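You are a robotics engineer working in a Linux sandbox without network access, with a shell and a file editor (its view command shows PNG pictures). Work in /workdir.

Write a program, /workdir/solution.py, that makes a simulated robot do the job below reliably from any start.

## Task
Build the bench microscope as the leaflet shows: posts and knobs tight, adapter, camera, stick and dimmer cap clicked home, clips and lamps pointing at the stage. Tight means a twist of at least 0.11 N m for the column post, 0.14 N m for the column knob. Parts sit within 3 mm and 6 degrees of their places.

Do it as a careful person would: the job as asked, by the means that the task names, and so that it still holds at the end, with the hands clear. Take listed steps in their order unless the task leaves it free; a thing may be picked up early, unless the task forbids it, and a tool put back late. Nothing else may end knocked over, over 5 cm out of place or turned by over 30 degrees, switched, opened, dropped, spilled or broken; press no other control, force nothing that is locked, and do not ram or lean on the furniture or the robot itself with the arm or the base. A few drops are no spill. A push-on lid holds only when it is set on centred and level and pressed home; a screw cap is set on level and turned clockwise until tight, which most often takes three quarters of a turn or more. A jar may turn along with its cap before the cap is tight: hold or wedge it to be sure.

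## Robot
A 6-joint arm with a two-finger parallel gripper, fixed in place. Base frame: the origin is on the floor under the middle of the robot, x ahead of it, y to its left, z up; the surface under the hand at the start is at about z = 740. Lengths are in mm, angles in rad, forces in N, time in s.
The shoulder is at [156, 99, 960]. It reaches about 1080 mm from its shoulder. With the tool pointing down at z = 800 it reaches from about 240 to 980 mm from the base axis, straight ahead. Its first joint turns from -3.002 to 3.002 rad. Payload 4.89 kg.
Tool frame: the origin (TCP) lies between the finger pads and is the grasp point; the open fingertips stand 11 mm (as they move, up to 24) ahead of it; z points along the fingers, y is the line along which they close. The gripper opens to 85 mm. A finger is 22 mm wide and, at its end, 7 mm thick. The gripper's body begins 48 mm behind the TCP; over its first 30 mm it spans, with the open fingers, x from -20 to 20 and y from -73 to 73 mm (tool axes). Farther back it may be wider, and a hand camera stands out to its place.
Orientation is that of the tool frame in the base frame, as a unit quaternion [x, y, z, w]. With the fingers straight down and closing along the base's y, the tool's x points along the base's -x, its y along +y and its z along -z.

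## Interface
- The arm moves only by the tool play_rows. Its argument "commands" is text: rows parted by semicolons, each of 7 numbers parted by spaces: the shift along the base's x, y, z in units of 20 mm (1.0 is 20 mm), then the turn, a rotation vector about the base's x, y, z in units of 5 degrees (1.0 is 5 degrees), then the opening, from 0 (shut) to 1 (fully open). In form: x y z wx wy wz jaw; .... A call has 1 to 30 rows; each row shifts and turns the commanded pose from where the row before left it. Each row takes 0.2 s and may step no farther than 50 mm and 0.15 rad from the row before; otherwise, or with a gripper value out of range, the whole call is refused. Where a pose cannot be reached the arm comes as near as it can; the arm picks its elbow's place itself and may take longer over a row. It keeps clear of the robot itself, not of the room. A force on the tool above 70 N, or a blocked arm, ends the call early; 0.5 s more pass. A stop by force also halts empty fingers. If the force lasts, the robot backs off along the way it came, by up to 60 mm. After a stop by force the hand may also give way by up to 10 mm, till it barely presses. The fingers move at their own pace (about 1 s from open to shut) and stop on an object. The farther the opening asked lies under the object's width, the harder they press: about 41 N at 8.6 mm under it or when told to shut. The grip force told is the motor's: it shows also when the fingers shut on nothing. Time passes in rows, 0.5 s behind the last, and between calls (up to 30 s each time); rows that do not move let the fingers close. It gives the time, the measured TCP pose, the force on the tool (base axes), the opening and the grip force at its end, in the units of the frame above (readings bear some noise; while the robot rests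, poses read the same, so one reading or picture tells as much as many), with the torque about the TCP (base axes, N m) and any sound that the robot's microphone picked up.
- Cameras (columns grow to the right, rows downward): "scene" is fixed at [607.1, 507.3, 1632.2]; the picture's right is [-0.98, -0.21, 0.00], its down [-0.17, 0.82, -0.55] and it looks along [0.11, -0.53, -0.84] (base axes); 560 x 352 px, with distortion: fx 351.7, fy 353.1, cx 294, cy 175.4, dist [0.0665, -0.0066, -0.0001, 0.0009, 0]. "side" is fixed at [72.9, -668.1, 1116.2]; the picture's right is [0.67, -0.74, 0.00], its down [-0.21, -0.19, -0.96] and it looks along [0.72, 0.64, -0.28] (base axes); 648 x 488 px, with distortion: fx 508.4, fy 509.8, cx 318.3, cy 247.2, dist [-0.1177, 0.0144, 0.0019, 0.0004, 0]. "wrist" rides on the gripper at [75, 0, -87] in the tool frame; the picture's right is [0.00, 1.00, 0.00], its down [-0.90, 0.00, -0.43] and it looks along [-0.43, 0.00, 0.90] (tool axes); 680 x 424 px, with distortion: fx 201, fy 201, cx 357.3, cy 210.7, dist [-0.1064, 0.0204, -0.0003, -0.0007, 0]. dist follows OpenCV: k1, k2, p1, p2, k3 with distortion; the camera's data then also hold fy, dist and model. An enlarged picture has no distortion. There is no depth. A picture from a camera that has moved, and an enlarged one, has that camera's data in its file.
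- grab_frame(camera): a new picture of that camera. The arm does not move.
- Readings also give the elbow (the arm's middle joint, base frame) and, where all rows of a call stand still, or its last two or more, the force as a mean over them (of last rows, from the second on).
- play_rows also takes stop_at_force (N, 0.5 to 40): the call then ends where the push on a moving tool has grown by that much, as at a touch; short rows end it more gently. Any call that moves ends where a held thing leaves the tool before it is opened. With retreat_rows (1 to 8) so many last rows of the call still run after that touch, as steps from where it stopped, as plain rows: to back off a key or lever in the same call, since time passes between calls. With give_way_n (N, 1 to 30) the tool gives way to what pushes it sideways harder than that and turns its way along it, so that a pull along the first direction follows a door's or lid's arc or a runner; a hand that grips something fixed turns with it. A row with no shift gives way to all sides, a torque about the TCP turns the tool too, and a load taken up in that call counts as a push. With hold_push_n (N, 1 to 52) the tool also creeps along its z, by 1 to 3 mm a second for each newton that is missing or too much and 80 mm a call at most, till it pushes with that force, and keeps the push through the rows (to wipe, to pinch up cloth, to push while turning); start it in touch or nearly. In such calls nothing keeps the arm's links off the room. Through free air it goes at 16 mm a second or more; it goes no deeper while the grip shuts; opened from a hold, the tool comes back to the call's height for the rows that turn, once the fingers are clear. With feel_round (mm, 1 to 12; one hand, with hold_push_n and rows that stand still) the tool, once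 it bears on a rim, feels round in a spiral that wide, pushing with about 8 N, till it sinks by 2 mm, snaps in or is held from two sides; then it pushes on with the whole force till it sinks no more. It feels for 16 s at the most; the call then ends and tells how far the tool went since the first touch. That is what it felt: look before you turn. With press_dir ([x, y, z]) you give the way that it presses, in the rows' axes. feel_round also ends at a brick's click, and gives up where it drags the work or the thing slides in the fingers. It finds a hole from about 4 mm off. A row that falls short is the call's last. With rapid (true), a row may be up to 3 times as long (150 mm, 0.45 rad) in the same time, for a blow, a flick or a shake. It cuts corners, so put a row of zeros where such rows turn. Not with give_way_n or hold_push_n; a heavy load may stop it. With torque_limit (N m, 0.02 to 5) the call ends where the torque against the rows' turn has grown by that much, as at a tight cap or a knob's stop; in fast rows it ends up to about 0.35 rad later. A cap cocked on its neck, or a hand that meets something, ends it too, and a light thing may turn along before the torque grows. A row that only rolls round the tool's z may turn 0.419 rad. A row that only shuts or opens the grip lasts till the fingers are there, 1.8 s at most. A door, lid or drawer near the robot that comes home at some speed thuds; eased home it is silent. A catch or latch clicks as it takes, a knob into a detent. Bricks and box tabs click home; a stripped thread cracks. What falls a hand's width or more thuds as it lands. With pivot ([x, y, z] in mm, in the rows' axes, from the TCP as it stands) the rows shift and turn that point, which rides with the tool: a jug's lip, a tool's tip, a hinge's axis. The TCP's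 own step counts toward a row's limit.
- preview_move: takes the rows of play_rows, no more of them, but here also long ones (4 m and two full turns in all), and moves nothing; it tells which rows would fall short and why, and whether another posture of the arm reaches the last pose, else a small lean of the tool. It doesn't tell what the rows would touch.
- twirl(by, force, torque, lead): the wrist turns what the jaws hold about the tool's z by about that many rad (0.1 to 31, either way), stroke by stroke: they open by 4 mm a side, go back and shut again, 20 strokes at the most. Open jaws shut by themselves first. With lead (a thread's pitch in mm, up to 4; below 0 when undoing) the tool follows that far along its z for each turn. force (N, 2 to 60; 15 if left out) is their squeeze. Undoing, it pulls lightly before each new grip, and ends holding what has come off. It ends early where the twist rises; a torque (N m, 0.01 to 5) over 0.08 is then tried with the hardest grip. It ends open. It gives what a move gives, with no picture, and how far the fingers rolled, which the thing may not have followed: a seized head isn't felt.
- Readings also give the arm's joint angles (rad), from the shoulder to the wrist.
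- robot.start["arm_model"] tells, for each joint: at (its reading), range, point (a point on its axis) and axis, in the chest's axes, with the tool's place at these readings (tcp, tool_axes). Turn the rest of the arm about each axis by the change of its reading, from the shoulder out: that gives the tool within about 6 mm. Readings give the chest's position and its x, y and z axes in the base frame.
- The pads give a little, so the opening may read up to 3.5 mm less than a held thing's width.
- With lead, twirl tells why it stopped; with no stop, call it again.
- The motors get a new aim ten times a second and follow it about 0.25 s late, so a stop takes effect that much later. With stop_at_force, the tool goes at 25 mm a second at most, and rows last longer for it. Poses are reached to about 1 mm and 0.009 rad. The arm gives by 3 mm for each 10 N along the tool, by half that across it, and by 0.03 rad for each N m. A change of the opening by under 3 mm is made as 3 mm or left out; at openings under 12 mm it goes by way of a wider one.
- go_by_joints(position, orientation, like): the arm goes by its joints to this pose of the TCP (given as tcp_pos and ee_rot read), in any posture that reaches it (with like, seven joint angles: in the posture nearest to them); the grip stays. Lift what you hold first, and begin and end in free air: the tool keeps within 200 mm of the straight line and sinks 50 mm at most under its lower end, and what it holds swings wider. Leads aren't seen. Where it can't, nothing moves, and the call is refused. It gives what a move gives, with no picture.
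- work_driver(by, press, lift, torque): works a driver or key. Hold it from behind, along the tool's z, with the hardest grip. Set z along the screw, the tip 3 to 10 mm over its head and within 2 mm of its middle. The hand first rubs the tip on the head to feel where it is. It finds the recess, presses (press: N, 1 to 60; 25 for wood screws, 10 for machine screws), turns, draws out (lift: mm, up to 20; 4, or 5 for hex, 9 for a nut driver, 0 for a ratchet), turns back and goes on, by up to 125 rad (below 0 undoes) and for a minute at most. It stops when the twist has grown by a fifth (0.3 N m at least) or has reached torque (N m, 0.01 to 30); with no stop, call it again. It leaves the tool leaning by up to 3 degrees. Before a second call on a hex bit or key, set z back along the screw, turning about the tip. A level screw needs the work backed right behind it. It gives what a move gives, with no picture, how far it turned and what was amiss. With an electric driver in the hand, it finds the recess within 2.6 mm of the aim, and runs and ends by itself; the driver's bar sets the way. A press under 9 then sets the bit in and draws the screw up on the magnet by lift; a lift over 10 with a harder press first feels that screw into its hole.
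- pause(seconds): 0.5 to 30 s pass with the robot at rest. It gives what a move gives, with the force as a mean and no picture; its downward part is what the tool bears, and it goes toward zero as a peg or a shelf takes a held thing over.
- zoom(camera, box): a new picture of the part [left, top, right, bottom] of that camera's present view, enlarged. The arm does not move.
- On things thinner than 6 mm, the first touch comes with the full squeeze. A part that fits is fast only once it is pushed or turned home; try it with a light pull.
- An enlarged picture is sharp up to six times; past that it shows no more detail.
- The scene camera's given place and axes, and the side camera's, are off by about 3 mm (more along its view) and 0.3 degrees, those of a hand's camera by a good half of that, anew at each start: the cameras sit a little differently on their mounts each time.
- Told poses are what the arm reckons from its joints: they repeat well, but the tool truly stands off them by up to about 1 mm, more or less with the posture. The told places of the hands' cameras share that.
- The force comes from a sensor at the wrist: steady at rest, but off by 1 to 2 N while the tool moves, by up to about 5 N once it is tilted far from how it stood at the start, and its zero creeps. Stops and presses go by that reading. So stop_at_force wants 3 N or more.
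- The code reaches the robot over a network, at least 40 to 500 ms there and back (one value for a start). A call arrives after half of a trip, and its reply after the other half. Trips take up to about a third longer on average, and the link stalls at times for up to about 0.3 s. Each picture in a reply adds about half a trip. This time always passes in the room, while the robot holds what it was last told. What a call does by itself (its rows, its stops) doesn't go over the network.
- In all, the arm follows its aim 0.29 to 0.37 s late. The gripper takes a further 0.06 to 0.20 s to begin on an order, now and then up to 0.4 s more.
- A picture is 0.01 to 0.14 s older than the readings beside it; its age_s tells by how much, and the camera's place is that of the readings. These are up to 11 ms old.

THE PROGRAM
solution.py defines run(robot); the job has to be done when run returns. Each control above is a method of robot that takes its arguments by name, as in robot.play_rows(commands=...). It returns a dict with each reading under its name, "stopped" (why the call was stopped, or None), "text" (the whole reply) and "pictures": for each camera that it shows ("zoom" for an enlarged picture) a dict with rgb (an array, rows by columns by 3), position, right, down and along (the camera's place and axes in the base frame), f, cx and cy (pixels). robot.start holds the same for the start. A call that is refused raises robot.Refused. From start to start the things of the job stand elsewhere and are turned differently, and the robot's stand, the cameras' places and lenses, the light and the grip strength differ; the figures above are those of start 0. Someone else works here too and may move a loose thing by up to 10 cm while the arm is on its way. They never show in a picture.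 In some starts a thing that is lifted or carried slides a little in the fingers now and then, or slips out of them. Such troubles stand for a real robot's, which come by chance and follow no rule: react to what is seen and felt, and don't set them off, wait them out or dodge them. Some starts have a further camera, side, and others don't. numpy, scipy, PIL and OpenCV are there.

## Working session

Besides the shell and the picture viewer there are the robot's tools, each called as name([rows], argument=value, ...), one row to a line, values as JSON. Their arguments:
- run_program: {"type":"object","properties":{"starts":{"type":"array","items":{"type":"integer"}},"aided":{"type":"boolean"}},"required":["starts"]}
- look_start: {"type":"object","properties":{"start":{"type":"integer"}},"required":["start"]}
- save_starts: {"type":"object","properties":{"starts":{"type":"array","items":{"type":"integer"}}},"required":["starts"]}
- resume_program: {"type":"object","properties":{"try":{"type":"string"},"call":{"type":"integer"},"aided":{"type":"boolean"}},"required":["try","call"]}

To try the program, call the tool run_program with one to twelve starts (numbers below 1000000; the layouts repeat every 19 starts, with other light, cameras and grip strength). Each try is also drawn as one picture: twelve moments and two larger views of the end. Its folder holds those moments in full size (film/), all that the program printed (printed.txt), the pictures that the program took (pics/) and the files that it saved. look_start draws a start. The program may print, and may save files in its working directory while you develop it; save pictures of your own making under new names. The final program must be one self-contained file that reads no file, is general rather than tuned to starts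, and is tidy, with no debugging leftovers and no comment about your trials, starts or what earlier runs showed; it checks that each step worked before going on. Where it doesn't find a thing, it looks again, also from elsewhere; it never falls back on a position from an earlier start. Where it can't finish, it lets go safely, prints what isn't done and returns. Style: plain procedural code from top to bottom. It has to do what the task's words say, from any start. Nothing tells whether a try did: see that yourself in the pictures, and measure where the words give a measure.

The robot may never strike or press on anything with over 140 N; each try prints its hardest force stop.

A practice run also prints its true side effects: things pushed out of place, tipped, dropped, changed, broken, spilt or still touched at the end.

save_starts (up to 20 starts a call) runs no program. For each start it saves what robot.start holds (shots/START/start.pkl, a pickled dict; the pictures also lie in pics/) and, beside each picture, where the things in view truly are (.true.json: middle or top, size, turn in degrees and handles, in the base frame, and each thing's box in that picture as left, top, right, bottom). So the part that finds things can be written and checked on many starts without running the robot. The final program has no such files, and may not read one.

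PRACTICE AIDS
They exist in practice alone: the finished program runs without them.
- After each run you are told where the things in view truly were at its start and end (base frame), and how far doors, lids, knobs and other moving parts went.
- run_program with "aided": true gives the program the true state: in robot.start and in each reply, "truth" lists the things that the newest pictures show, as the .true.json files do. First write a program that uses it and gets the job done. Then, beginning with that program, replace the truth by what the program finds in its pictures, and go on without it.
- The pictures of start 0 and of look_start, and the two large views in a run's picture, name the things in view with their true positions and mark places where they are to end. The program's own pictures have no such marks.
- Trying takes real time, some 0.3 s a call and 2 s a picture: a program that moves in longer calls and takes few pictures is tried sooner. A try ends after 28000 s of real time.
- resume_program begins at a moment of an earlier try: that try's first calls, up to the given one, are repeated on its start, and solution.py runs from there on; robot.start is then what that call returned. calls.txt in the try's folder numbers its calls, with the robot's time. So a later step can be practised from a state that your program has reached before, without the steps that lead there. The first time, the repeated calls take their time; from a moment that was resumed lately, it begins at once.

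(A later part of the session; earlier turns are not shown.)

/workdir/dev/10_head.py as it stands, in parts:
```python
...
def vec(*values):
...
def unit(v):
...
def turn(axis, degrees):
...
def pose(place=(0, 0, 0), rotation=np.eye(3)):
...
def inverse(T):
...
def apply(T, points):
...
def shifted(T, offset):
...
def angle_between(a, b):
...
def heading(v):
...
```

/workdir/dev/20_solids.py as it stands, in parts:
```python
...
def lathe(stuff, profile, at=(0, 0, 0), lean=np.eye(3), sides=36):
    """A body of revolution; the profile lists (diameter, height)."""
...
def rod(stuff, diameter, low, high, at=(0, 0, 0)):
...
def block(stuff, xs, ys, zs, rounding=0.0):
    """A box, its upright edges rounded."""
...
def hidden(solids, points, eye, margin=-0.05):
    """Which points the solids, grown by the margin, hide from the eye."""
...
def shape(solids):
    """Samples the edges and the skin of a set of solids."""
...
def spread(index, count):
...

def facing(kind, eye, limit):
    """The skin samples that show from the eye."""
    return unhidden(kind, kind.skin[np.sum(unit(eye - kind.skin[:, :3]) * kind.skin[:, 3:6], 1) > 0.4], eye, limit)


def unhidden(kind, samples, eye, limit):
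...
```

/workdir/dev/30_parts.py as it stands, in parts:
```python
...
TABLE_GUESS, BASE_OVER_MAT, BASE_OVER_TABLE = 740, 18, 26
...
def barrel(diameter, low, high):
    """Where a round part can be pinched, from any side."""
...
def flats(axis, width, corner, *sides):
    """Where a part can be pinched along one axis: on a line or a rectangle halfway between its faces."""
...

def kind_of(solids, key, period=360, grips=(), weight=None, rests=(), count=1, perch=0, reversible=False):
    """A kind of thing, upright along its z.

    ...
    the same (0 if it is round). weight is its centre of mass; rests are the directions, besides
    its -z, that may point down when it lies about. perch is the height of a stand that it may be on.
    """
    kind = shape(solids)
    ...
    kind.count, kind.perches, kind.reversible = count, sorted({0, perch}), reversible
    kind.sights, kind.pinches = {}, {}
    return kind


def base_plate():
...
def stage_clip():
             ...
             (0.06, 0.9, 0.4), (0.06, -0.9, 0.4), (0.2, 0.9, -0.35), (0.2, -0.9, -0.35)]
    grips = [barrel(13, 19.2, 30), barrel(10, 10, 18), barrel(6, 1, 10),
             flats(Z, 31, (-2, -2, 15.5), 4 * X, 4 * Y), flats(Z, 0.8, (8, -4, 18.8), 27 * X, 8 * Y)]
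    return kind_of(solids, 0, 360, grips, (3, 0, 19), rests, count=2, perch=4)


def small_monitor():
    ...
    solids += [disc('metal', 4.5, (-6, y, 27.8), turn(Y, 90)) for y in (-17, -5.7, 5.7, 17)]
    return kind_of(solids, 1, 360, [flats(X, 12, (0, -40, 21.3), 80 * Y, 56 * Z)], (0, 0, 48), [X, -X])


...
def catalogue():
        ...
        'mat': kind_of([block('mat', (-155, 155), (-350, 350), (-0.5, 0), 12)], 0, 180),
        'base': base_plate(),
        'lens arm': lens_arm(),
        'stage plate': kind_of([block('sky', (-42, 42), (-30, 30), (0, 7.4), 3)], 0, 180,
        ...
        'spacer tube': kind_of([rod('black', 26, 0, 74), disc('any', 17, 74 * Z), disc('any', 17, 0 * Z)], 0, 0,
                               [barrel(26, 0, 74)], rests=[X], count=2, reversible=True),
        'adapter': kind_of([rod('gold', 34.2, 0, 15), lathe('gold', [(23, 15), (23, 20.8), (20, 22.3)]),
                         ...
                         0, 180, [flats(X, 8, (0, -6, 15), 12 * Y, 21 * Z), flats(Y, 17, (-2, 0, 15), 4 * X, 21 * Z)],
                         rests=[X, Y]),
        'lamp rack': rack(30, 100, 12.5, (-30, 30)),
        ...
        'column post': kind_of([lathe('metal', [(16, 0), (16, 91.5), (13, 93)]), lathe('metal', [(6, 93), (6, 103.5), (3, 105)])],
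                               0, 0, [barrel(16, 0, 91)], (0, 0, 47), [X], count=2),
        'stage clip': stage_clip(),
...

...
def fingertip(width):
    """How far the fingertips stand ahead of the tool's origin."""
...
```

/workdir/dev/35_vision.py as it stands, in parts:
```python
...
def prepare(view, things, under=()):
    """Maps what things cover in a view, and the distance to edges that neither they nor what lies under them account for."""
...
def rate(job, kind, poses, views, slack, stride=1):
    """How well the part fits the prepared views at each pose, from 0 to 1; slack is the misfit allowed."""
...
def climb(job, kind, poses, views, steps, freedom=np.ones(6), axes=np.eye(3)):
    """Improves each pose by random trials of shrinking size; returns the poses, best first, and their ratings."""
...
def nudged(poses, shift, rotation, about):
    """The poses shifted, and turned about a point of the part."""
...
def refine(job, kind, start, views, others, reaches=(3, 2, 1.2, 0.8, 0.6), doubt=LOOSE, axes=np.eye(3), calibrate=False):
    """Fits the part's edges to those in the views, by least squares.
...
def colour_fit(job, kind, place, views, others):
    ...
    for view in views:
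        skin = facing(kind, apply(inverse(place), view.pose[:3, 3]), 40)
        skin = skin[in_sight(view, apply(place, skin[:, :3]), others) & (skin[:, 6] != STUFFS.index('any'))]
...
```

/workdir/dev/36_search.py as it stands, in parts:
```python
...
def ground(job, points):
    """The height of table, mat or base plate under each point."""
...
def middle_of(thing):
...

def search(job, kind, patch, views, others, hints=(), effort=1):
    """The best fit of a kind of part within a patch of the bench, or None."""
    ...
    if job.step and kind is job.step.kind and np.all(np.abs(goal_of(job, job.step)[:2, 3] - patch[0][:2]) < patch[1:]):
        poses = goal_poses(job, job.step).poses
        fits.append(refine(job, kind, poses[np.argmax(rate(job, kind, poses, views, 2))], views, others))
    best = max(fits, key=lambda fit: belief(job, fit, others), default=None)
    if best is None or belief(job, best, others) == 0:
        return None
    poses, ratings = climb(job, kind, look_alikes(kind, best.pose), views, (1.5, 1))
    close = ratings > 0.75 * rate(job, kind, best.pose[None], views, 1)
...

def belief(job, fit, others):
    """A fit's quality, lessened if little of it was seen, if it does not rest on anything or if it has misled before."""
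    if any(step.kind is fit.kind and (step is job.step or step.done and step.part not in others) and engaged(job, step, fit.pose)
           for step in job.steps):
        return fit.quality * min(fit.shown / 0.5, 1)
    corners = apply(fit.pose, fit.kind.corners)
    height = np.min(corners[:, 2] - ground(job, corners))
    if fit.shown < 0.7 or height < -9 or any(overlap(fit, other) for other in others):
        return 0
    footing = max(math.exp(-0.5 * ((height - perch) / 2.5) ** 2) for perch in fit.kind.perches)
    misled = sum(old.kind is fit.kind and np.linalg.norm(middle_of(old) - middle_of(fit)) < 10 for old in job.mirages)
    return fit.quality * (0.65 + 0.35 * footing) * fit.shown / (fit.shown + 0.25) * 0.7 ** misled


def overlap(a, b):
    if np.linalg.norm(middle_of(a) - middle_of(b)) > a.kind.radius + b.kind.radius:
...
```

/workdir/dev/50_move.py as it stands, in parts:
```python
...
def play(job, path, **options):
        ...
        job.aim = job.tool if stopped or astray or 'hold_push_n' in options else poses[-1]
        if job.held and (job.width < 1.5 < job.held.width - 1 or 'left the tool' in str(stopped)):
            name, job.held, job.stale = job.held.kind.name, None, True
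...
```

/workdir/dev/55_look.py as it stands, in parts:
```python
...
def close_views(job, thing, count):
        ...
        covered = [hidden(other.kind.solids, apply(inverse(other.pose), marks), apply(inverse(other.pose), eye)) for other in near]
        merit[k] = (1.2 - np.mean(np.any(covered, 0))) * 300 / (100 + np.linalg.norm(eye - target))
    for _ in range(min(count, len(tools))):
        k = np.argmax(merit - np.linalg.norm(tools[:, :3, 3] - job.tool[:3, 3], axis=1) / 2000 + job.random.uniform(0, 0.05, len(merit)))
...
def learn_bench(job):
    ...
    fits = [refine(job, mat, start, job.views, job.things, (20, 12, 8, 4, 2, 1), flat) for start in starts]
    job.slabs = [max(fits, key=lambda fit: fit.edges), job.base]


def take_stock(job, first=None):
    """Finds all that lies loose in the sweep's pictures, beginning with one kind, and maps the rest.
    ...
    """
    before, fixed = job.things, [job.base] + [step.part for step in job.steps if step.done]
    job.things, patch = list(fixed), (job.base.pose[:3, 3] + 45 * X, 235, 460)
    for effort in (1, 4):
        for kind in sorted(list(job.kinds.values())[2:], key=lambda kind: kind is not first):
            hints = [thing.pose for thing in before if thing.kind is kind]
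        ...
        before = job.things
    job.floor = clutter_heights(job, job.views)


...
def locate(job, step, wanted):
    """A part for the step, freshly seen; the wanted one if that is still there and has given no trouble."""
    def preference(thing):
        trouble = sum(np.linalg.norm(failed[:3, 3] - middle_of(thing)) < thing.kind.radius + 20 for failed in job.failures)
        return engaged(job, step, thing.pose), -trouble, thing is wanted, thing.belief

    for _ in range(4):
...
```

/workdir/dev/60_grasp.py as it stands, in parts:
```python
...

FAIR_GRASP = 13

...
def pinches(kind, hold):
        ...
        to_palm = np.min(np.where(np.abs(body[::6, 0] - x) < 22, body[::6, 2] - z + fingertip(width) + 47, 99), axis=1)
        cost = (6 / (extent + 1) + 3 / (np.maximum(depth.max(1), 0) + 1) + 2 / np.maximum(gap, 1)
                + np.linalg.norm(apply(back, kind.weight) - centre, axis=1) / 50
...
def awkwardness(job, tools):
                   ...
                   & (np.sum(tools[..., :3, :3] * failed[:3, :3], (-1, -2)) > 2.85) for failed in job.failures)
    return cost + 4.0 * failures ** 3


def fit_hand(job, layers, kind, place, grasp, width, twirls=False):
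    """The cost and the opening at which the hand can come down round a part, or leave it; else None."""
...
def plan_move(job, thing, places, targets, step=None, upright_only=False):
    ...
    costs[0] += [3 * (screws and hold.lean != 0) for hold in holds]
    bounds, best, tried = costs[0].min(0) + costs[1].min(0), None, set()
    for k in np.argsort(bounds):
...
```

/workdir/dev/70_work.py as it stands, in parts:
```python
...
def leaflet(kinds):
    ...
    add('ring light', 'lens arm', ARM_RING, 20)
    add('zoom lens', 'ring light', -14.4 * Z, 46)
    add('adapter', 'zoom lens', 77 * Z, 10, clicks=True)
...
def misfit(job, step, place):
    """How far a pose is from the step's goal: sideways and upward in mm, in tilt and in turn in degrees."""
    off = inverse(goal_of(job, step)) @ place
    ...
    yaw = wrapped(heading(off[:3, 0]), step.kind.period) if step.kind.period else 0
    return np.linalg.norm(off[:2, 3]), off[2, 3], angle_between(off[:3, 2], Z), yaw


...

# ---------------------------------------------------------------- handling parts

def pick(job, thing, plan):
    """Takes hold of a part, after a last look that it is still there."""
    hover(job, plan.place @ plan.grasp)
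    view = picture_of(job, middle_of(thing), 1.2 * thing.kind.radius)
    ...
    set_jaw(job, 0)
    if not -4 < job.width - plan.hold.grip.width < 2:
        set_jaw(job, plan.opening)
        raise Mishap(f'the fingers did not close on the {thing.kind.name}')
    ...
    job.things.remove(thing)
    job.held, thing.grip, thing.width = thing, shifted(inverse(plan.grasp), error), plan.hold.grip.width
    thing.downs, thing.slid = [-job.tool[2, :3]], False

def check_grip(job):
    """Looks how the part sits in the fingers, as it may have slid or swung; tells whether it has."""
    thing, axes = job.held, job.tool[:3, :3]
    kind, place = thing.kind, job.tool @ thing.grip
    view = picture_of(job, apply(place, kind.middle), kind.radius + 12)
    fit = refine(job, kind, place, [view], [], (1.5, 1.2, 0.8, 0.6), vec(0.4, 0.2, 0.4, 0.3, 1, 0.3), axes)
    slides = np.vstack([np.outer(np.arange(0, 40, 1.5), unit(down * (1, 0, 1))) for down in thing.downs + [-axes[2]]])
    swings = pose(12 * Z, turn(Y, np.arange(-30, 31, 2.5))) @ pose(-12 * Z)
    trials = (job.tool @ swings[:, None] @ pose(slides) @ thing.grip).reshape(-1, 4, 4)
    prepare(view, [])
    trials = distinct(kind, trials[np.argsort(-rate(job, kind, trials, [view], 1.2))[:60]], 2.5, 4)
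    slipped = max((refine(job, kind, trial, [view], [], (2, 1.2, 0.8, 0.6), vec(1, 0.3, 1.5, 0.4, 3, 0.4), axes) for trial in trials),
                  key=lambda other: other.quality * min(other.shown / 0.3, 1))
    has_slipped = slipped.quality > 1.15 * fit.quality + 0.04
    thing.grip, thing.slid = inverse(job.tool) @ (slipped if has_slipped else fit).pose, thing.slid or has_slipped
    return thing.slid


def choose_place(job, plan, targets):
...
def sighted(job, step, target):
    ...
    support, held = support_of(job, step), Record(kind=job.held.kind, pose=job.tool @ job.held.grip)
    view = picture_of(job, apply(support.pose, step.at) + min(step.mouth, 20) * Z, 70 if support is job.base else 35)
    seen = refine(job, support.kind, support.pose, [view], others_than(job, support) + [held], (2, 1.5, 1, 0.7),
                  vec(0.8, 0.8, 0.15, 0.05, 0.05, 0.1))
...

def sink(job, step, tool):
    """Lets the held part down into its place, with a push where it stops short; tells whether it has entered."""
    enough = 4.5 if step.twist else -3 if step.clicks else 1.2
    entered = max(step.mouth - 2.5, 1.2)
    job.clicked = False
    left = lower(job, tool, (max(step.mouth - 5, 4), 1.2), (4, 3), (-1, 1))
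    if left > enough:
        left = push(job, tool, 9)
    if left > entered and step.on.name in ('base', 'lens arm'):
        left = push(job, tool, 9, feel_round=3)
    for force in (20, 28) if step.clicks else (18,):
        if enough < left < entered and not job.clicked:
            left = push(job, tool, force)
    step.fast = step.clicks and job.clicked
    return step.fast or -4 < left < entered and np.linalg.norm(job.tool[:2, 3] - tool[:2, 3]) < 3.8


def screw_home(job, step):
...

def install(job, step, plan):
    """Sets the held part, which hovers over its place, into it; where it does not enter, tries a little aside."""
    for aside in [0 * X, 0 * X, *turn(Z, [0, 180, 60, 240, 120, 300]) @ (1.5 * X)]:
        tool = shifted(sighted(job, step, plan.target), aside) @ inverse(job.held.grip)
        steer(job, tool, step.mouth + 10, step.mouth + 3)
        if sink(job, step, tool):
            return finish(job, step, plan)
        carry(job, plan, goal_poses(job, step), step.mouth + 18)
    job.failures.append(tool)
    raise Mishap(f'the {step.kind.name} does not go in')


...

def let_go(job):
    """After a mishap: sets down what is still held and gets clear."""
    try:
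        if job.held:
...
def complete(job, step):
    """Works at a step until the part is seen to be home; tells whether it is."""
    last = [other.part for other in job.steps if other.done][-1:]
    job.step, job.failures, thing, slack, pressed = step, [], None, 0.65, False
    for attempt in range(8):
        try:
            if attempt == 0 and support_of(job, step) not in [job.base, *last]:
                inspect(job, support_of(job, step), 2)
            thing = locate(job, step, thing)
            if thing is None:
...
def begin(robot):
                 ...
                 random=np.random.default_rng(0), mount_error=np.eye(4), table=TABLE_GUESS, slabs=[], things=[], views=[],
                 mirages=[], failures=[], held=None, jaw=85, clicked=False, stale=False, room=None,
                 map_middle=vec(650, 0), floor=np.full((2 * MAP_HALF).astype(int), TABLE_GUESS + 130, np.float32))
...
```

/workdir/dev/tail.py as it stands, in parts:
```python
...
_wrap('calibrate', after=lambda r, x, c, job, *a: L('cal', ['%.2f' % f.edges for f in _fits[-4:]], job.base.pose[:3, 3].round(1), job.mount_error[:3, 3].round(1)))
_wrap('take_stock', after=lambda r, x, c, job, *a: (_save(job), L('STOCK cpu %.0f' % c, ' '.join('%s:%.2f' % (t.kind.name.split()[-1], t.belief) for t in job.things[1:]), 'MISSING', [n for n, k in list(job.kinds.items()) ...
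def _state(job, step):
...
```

View /tmp/a.png

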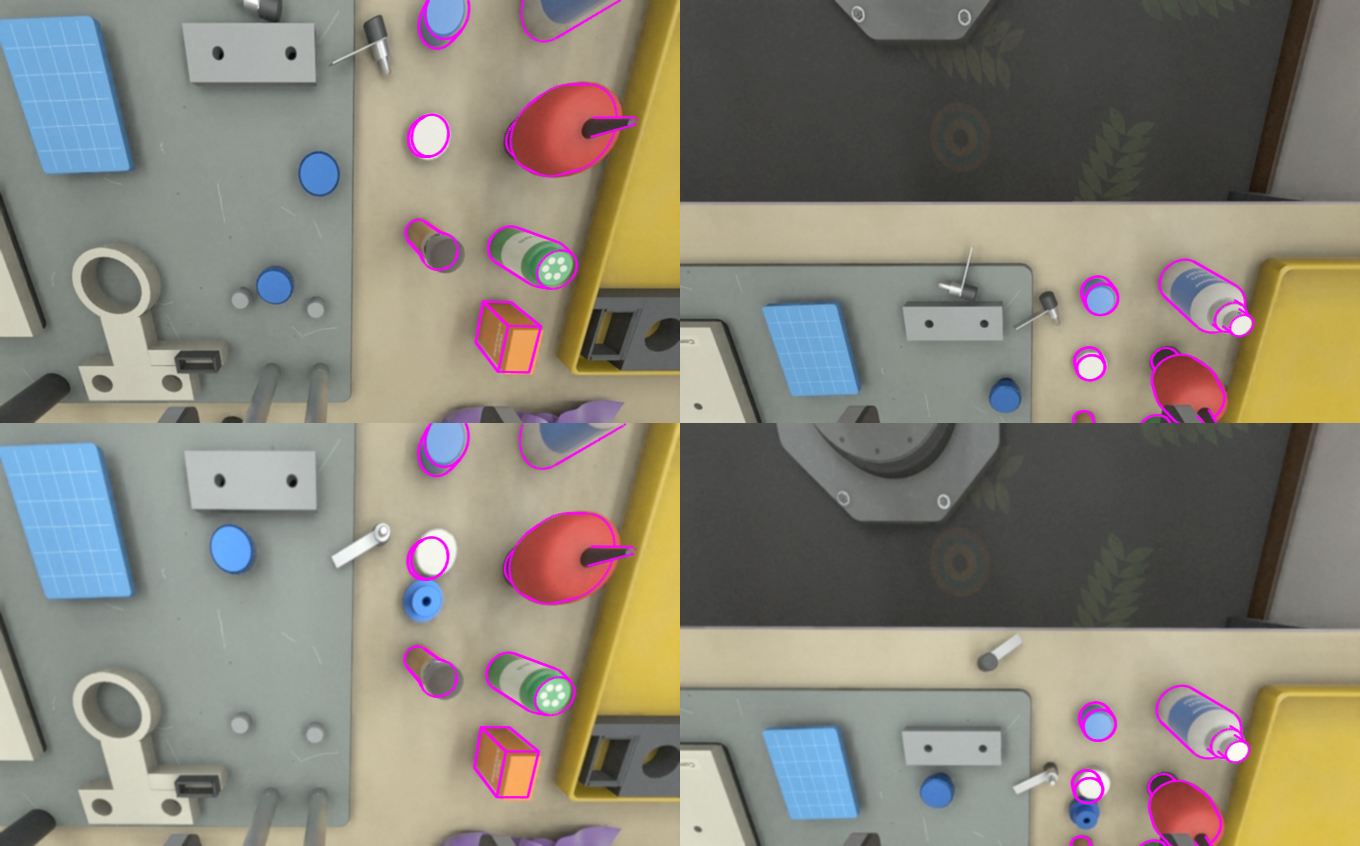

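```bash
cd /workdir/dev; export OMP_NUM_THREADS=1 OPENBLAS_NUM_THREADS=1; mkdir -p bak && cp [0-9][0-9]_*.py bak/; cat > e.py <<'E'
from ed import *
ed('30_parts.py',
"""def kind_of(solids, key, period=360, grips=(), weight=None, rests=(), count=1, perch=0, reversible=False):""",
"""def kind_of(solids, key, period=360, grips=(), weight=None, rests=(), count=1, perch=0, reversible=False, holder=None):""",
"""    its -z, that may point down when it lies about. perch is the height of a stand that it may be on.
""","""    its -z, that may point down when it lies about. perch is the height of a stand that it may be on,
    and holder the peg or socket that may be left on the mat where it has stood.
""",
"""    kind.sights, kind.pinches = {}, {}
""","""    kind.holder, kind.sights, kind.pinches = holder and shape([holder]), {}, {}
""",
"""    grips = [barrel(13, 19.2, 30), barrel(10, 10, 18), barrel(6, 1, 10),
""","""    grips = [barrel(13, 19.2, 30), barrel(10, 10, 18), barrel(6, 1, 10), flats(X, 42, (14.5, -2, 18.3), 4 * Y, 3 * Z),
""",
"""(0, 0, 48), [X, -X])
""","""(0, 0, 48), [X, -X],
                   holder=block('grey', (-7, 7), (-16, 16), (0, 14)))


def cleaning_kit():
    \"\"\"Caps, brush, bottles, blower and box, as they stand on the table beside the mat.\"\"\"
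    near, far = 402, 474
    return kind_of([rod('any', 28, 0, 23, (-131, near + 2, 0)), rod('any', 30, 0, 20, (-66, near, 0)),
                    lathe('any', [(22, 0), (25, 88), (16, 99)], (0, near, 0)),
                    lathe('any', [(38, 0), (38, 70), (16, 102)], (-140, far, 0)),
                    lathe('any', [(26, 0), (44, 32), (50, 52), (44, 72), (5, 121)], (-66, far - 2, 0)),
                    lathe('any', [(32, 0), (32, 68), (26, 83)], (10, far, 0)),
                    block('any', (56, 97), (far - 13, far + 13), (0, 58))], 0)
""",
"""        'base': base_plate(),
""","""        'cleaning kit': cleaning_kit(),
        'base': base_plate(),
""",
"""rests=[X], count=2, reversible=True),""","""rests=[X], count=2, reversible=True, holder=rod('grey', 16, 0, 10)),""",
"""                         rests=[X, Y]),""","""                         rests=[X, Y], holder=block('grey', (-4.5, 4.5), (-8.5, 8.5), (0, 8))),""",
"""(0, 0, 47), [X], count=2),""","""(0, 0, 47), [X], count=2, holder=rod('grey', 6, 0, 12)),""")
ed('35_vision.py',"skin = facing(kind, apply(inverse(place), view.pose[:3, 3]), 40)","skin = facing(kind, apply(inverse(place), view.pose[:3, 3]), 40, 0.25)")
ed('20_solids.py','''def facing(kind, eye, limit):
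    """The skin samples that show from the eye."""
    return unhidden(kind, kind.skin[np.sum(unit(eye - kind.skin[:, :3]) * kind.skin[:, 3:6], 1) > 0.4], eye, limit)
''','''def frontality(kind, eye):
    """For each skin sample, the cosine of the angle at which the eye sees it."""
    return np.sum(unit(eye - kind.skin[:, :3]) * kind.skin[:, 3:6], 1)


def facing(kind, eye, limit, least=0.4):
    """The skin samples that show from the eye."""
    return unhidden(kind, kind.skin[frontality(kind, eye) > least], eye, limit)
''')
ed('55_look.py',
"""        merit[k] = (1.2 - np.mean(np.any(covered, 0))) * 300 / (100 + np.linalg.norm(eye - target))
""","""        breadth = np.maximum(frontality(thing.kind, apply(inverse(thing.pose), eye)), 0).mean()
        merit[k] = (1.2 - np.mean(np.any(covered, 0))) * math.sqrt(breadth) * 600 / (100 + np.linalg.norm(eye - target))
""",
"""    job.slabs = [max(fits, key=lambda fit: fit.edges), job.base]
""","""    job.slabs = [max(fits, key=lambda fit: fit.edges), job.base]
    beside = shifted(job.slabs[0].pose, (BASE_OVER_MAT - BASE_OVER_TABLE) * Z)
    job.kit = refine(job, job.kinds['cleaning kit'], beside, job.views, [], (8, 5, 3, 2), vec(8, 8, 0.01, 0.01, 0.01, 1))
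""",
"""fixed = job.things, [job.base] + [step""","""fixed = job.things, [job.base, job.kit] + [step""",
"list(job.kinds.values())[2:]","list(job.kinds.values())[3:]",
"""    job.floor = clutter_heights(job, job.views)
""","""    if job.holders is None:
        job.holders = np.vstack([np.zeros((0, 3))] + [holder_points(job, thing) for thing in job.things
                                                      if thing.kind.holder and abs(thing.pose[2, 2]) > 0.995])
    job.floor = clutter_heights(job, job.views)
    heap(job, job.floor, job.holders)


def holder_points(job, thing):
    foot = pose((*middle_of(thing)[:2], job.slabs[0].pose[2, 3]), turn(Z, heading(thing.pose[:3, 0])))
    return apply(foot, thing.kind.holder.points)
""",
"""        return engaged(job, step, thing.pose), -trouble, thing is wanted, thing.belief
""","""        on_base = ground(job, middle_of(thing)[None])[0] > job.base.pose[2, 3] - 1
        return engaged(job, step, thing.pose), 4 * on_base - trouble, thing is wanted, thing.belief
""",
'"""A part for the step, freshly seen; the wanted one if that is still there and has given no trouble."""',
'"""A part for the step, freshly seen: one that has fallen on the base plate, else the wanted one if it gave no trouble."""')
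fn('36_search.py','belief','''def belief(job, fit, others):
    """A fit's quality, lessened if little of it was seen, if it does not rest on anything or if it has misled before."""
    misled = sum(old.kind is fit.kind and np.linalg.norm(middle_of(old) - middle_of(fit)) < 10 for old in job.mirages)
    for step in job.steps:
        if step.kind is fit.kind and (step is job.step or step.done and step.part not in others):
            aside, up, tilt, _ = misfit(job, step, fit.pose)
            if aside < 12 and -4 < up < step.mouth + 6 and tilt < 40:
                return fit.quality * min(fit.shown / 0.5, 1) * (1 if engaged(job, step, fit.pose) else 0.8 * 0.85 ** misled)
    corners = apply(fit.pose, fit.kind.corners)
    height = np.min(corners[:, 2] - ground(job, corners))
    if fit.shown < 0.7 or height < -9 or any(overlap(fit, other) for other in others):
        return 0
    footing = max(math.exp(-0.5 * ((height - perch) / 2.5) ** 2) for perch in fit.kind.perches)
    return fit.quality * (0.65 + 0.35 * footing) * fit.shown / (fit.shown + 0.25) * 0.7 ** misled
''')
ed('36_search.py',
"""        poses = goal_poses(job, job.step).poses
        fits.append(refine(job, kind, poses[np.argmax(rate(job, kind, poses, views, 2))], views, others))
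""","""        poses = goal_poses(job, job.step).poses
        fits.append(refine(job, kind, poses[np.argmax(rate(job, kind, poses, views, 2))], views, others))
        if max(belief(job, fit, others) for fit in fits) < 0.55:
            heights = np.outer(np.linspace(0, job.step.mouth + 2, 7), Z)
            fits += strewn_fits(job, kind, shifted(poses[:, None], heights).reshape(-1, 4, 4), views, others)
""",
"""def search(job, kind, patch, views, others, hints=(), effort=1):""",
'''def strewn_fits(job, kind, poses, views, others, reach=5, swing=14):
    """The best fits from starts that are strewn, by some mm and degrees, round the given poses."""
    moves = job.random.normal(size=(6000, 6))
    turns = Rotation.from_rotvec(moves[:, 3:] * swing, degrees=True).as_matrix()
    poses = nudged(job.random.choice(poses, len(moves)), moves[:, :3] * reach * (1, 1, 0.5), turns, kind.middle)
    poses = distinct(kind, poses[np.argsort(-rate(job, kind, poses, views, 3))[:300]], 0.15 * kind.radius, 16)
    poses = climb(job, kind, poses, views, (3, 2.5, 2, 1.5, 1))[0]
    return [refine(job, kind, place, views, others) for place in distinct(kind, poses, 3, 4)]


def search(job, kind, patch, views, others, hints=(), effort=1):''')
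ed('60_grasp.py',"3 / (np.maximum(depth.max(1), 0) + 1)","9 / (np.maximum(depth.max(1), 0) + 1)",
"FAIR_GRASP = 13","FAIR_GRASP = 14",
"""    return cost + 4.0 * failures ** 3
""","""    blocked = sum((np.linalg.norm(tools[..., :3, 3] - apply(failed, 20 * Z), axis=-1) < 12)
                  & (np.abs(tools[..., :3, 1] @ failed[:3, 1]) > 0.9) for failed in job.failures)
    return cost + 3.0 * failures ** 2 + 1.5 * blocked ** 2
""",
"""    bounds, best, tried =""","""    if step and step.swivels:
        costs[0][:, usable] += [blindness(job, kind, holds[k]) for k in usable]
    bounds, best, tried =""",
'''def fit_hand(job''','''def blindness(job, kind, hold):
    """What it costs that a held part would hide its own foot from the wrist camera."""
    foot = spread(kind.points[kind.points[:, 2] < 2 * kind.middle[2] * 0.35], 40)
    eye = apply(hold.pose, job.mount[:3, 3] - 15 * Z)
    return 2.5 * max(1 - np.mean(~hidden(kind.solids, foot, eye)) / 0.25, 0)


def fit_hand(job''')
ed('70_work.py',
"add('zoom lens', 'ring light', -14.4 * Z, 46)","add('zoom lens', 'ring light', -13 * Z, 45)",
"""    return np.linalg.norm(off[:2, 3]), off[2, 3], angle_between(off[:3, 2], Z), yaw
""","""    aside = max(np.linalg.norm(off[:2, 3]) - 2 * (step.on is not job.base.kind), 0)
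    return aside, off[2, 3], angle_between(off[:3, 2], Z), yaw
""",
'''"""How far a pose is from the step's goal: sideways and upward in mm, in tilt and in turn in degrees."""''',
'''"""How far a pose is from the step's goal: sideways (beyond the support's play) and upward in mm, in tilt and in turn."""''',
"""    if not -4 < job.width - plan.hold.grip.width < 2:
""","""    if not max(0.3, plan.hold.grip.width - 4) < job.width < plan.hold.grip.width + 2:
""",
"""thing.grip, thing.width = thing, shifted(inverse(plan.grasp), error), plan.hold.grip.width""","""thing.grip, thing.pinch = thing, shifted(inverse(plan.grasp), error), plan.hold.grip""",
"""view=picture""" if 0 else """    view = picture_of(job, apply(support.pose, step.at) + min(step.mouth, 20) * Z, 70 if support is job.base else 35)
""","""    view = picture_of(job, apply(support.pose, step.at) + min(step.mouth, 20) * Z, 70 if support.kind.radius > 60 else 35)
""",
"mirages=[], failures=[], held=None,","mirages=[], failures=[], holders=None, held=None,")
ed('50_move.py',"job.held.width - 1","job.held.pinch.width - 1")
fn('70_work.py','check_grip','''def check_grip(job):
    """Looks how the part sits in the fingers, as it may have slid or swung; tells whether it has."""
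    thing, axes = job.held, job.tool[:3, :3]
    kind, place, sway = thing.kind, job.tool @ thing.grip, job.step.swivels * vec(0, 0.4, 0, 1.2, 0.5, 1.2)
    view = picture_of(job, apply(place, kind.middle), kind.radius + 12)
    fit = refine(job, kind, place, [view], [], (1.5, 1.2, 0.8, 0.6), vec(0.4, 0.2, 0.4, 0.3, 1, 0.3) + sway, axes)
    slides = np.vstack([np.outer(np.arange(-6, 40, 1.5), unit(down * (1, 0, 1))) for down in thing.downs + [-axes[2]]])
    swings = pose(12 * Z, turn(Y, np.arange(-30, 31, 2.5))) @ pose(-12 * Z)
    trials = (job.tool @ swings[:, None] @ pose(slides) @ thing.grip).reshape(-1, 4, 4)
    trials = trials[between_pads(job, trials)]
    prepare(view, [])
    trials = distinct(kind, trials[np.argsort(-rate(job, kind, trials, [view], 1.2))[:60]], 2.5, 4)
    fits = [refine(job, kind, trial, [view], [], (2, 1.2, 0.8, 0.6), vec(1, 0.3, 1.5, 0.4, 3, 0.4) + sway, axes) for trial in trials]
    slipped = max(fits, key=lambda other: other.quality * min(other.shown / 0.3, 1) * between_pads(job, other.pose), default=fit)
    has_slipped = slipped.quality > 1.15 * fit.quality + 0.04 and between_pads(job, slipped.pose)
    thing.grip, thing.slid = inverse(job.tool) @ (slipped if has_slipped else fit).pose, thing.slid or has_slipped
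    return thing.slid
''')
ed('70_work.py','def check_grip(job):','''def between_pads(job, places):
    """Whether the pads would still bear on the held part if it were at these poses."""
    pinch = job.held.pinch
    touch = apply(inverse(job.tool) @ places, spread(pinch.touch if abs(job.width - pinch.width) < 4 else job.held.kind.points, 100))
    return pad_gap(touch[..., 0], touch[..., 2] - fingertip(job.width)).min(-1) < 0.5


def check_grip(job):''')
fn('70_work.py','push','''def push(job, tool, force):
    """Presses down with a force and eases off again; returns how far the hand then is over a pose."""
    free = job.force[2]
    play(job, [job.aim] * 4, hold_push_n=force, press_dir=[0, 0, -1])
    left = job.tool[2, 3] - tool[2, 3]
    for _ in range(3):
        if job.force[2] > free + 3.5:
            play(job, [shifted(job.aim, 0.38 * (job.force[2] - free) * Z)])
            job.aim = job.tool
    return left


def peck(job, tool, rim, entered):
    """Lifts the held part off the rim and sets it down again at places round about, until it goes in deep enough."""
    near, far = turn(Z, [0, 180, 60, 240, 120, 300]) @ (1.4 * X), turn(Z, np.arange(15, 1815, 150)) @ (2.7 * X)
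    for aside in [*near, *far]:
        job.aim, over = job.tool, shifted(tool, aside + (rim + 2.5) * Z)
        down = line(over, shifted(tool, aside + min(entered - 1, rim - 4) * Z), 0.9)
        play(job, [shifted(job.aim, (over - job.aim)[2, 3] * Z), over, over, *down], stop_at_force=7)
        if job.tool[2, 3] - tool[2, 3] < min(entered + 1, rim - 1.5):
            return True
    return False
''')
fn('70_work.py','sink','''def sink(job, step, tool):
    """Lets the held part down into its place, with a push where it stops short; tells whether it is safe to let go."""
    enough = 4.5 if step.twist else -3 if step.clicks else 1.2
    entered = max(step.mouth - 5, 0.68 * step.mouth)
    job.clicked = False
    left = lower(job, tool, (max(step.mouth - 5, 4), 1.2), (4, 3), (-1, 1))
    if left > enough:
        left = push(job, tool, 9)
    if entered < left < step.mouth + 4 and peck(job, tool, left, entered):
        left = lower(job, tool, (4, 2), (-1, 1))
    for force in (20, 28) if step.clicks else (18,):
        if enough < left < entered + 1 and not job.clicked:
            left = push(job, tool, force)
    step.fast = step.clicks and job.clicked
    safe = entered if step.clicks else max(0.45 * step.mouth, 1.4)
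    return step.fast or -4 < left < safe and np.linalg.norm(job.tool[:2, 3] - tool[:2, 3]) < 4.5
''')
fn('70_work.py','install','''def install(job, step, plan):
    """Sets the held part, which hovers over its place, into it; where it does not enter, looks at it anew."""
    for _ in range(3):
        tool = sighted(job, step, plan.target) @ inverse(job.held.grip)
        steer(job, tool, step.mouth + 10, step.mouth + 3)
        if sink(job, step, tool):
            return finish(job, step, plan)
        carry(job, plan, goal_poses(job, step), step.mouth + 18)
    job.failures.append(tool)
    raise Mishap(f'the {step.kind.name} does not go in')
''')
ed('70_work.py',"""    last = [other.part for other in job.steps if other.done][-1:]
    job.step, job.failures, thing, slack, pressed = step, [], None, 0.65, False
    for attempt in range(8):
        try:
            if attempt == 0 and support_of(job, step) not in [job.base, *last]:
                inspect(job, support_of(job, step), 2)
""","""    just_seen = [job.base, *[other.part for other in job.steps if other.done][-1:]]
    job.step, job.failures, thing, slack, pressed = step, [], None, 0.65, False
    for _ in range(ATTEMPTS):
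        try:
            if support_of(job, step) not in just_seen:
                just_seen.append(support_of(job, step))
                inspect(job, just_seen[-1], 2)
""","""            let_go(job)
    return False
""","""            just_seen = [job.base]
            let_go(job)
    return False
""","""# ---------------------------------------------------------------- handling parts
""","""# ---------------------------------------------------------------- handling parts

ATTEMPTS = 20

""")
E
python e.py && sed -i 's/list(job.kinds.items())\[2:\]/list(job.kinds.items())[3:]/; s/for t in job.things\[1:\]), .MISSING/for t in job.things[2:]), '"'"'MISSING/' tail.py && grep -c "things\[2:\]" tail.py; cat t4.py
```

```text
1
from t5 import *
def rel(job,T): return '(%.0f %.0f %.0f t%.0f y%.0f)' % (*(T[:3,3]-job.base.pose[:3,3]), angle_between(T[:3, 2], Z), heading(T[:3, 0]))
def desc(job,r): return r and 'c%.1f w%d l%d o%d/%d t%.0f/%.0f'%(r.cost, r.hold.grip.width, r.hold.lean, r.opening, r.release, angle_between((r.place @ r.grasp)[:3, 2], -Z), angle_between((r.target @ r.grasp)[:3, 2], -Z))
V='-v' in sys.argv; C='-c' in sys.argv
def simulate(i,last=19):
    job=loaded(i); job.views=None
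    if i not in RUNS:
        job.things=[job.base]+[g for g in job.gt if g.kind.grips and g.kind.name!='camera']+[t for t in job.things[1:] if not t.kind.grips or t.kind.name=='camera']; job.floor=ground(job,map_points(job,1)).astype(np.float32)
    t00=time.time(); out=[]; job.plans=[]
    for step in job.steps[:last]:
        job.step=step
        used=[s.part for s in job.steps if s.done]; c=[t for t in job.things if t.kind is step.kind and t not in used]
        if not c: out.append('no '+step.kind.name); continue
        thing=max(c,key=lambda t:getattr(t,'belief',0)); t0=time.time(); s=step.kind.name+' '+rel(job,thing.pose); odd=False; goal=goal_of(job,step)
        for k in range(4):
            plan=direct=plan_move(job,thing,choice_of(levelled(thing.kind,thing.pose)),goal_poses(job,step),step)
            if direct is None or direct.cost>FAIR_GRASP+2:
                odd=True; detour=plan_detour(job,step,thing); s+=' | [direct %s]'%(direct and '%.1f'%direct.cost)
                if direct is None or detour and max(detour.cost,detour.onward)<direct.cost-2: plan=detour
            if plan is None: s+=' NONE'; break
            thing.pose=plan.target; job.plans.append((step,plan))
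            if plan is direct:
                s+=' | '+desc(job,plan); odd|=plan.cost>13
                if abs(misfit(job,step,plan.target)[3])>3 or (plan.hold.lean and (step.twist or step.clicks)):
                    yaw=misfit(job,step,plan.target)[3]*step.swivels
                    p2=plan_move(job,thing,choice_of(plan.target),choice_of(pose(plan.target[:3,3],turn(Z,-yaw)@plan.target[:3,:3])),step,True); s+=' | adjust %.0f '%yaw+str(desc(job,p2)); odd|=p2 is None
                break
            s+=' park '+desc(job,plan)+rel(job,plan.target)
        thing.pose=goal; step.part=thing; step.done=True
        if V or odd: out.append(s+' %.0fs'%(time.time()-t0))
    print('L%d %.0fs'%(i,time.time()-t00),*out,sep='\n   ',flush=True); return job
if __name__=='__main__':
    for i in map(int,[a for a in sys.argv[1:] if a[0]!='-']): simulate(i,4 if C else 19)
```

```bash
cd /workdir/dev; ls; wc -l [0-9]*.py; df -h /workdir | tail -1
```

```text
10_head.py
20_solids.py
30_parts.py
35_vision.py
36_search.py
40_arm.py
45_room.py
50_move.py
55_look.py
60_grasp.py
70_work.py
bak
build.sh
cal.pkl
cal0.pkl
cs.pkl
cs.py
cs2.py
cu.py
dimfit.py
dims.py
e.py
e0.py
e1.py
ed.py
exp.py
geo.py
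gt.py
lg.sh
lib.py
limits.txt
m1.py
m2.py
m3.py
m4.py
mont.py
old_solids.py
ortho.py
prof.py
pv.py
resume.txt
rp.py
sinks.py
sm.sh
t1.py
t2.py
t3.py
t4.py
t5.py
tail.py
tri.py
x0.py
x1.py
    89 10_head.py
   136 20_solids.py
   193 30_parts.py
   249 35_vision.py
   139 36_search.py
    49 40_arm.py
   118 45_room.py
   132 50_move.py
   228 55_look.py
   211 60_grasp.py
   378 70_work.py
  1922 total
/dev/vda        252G  4.9G   77G   6% /
```

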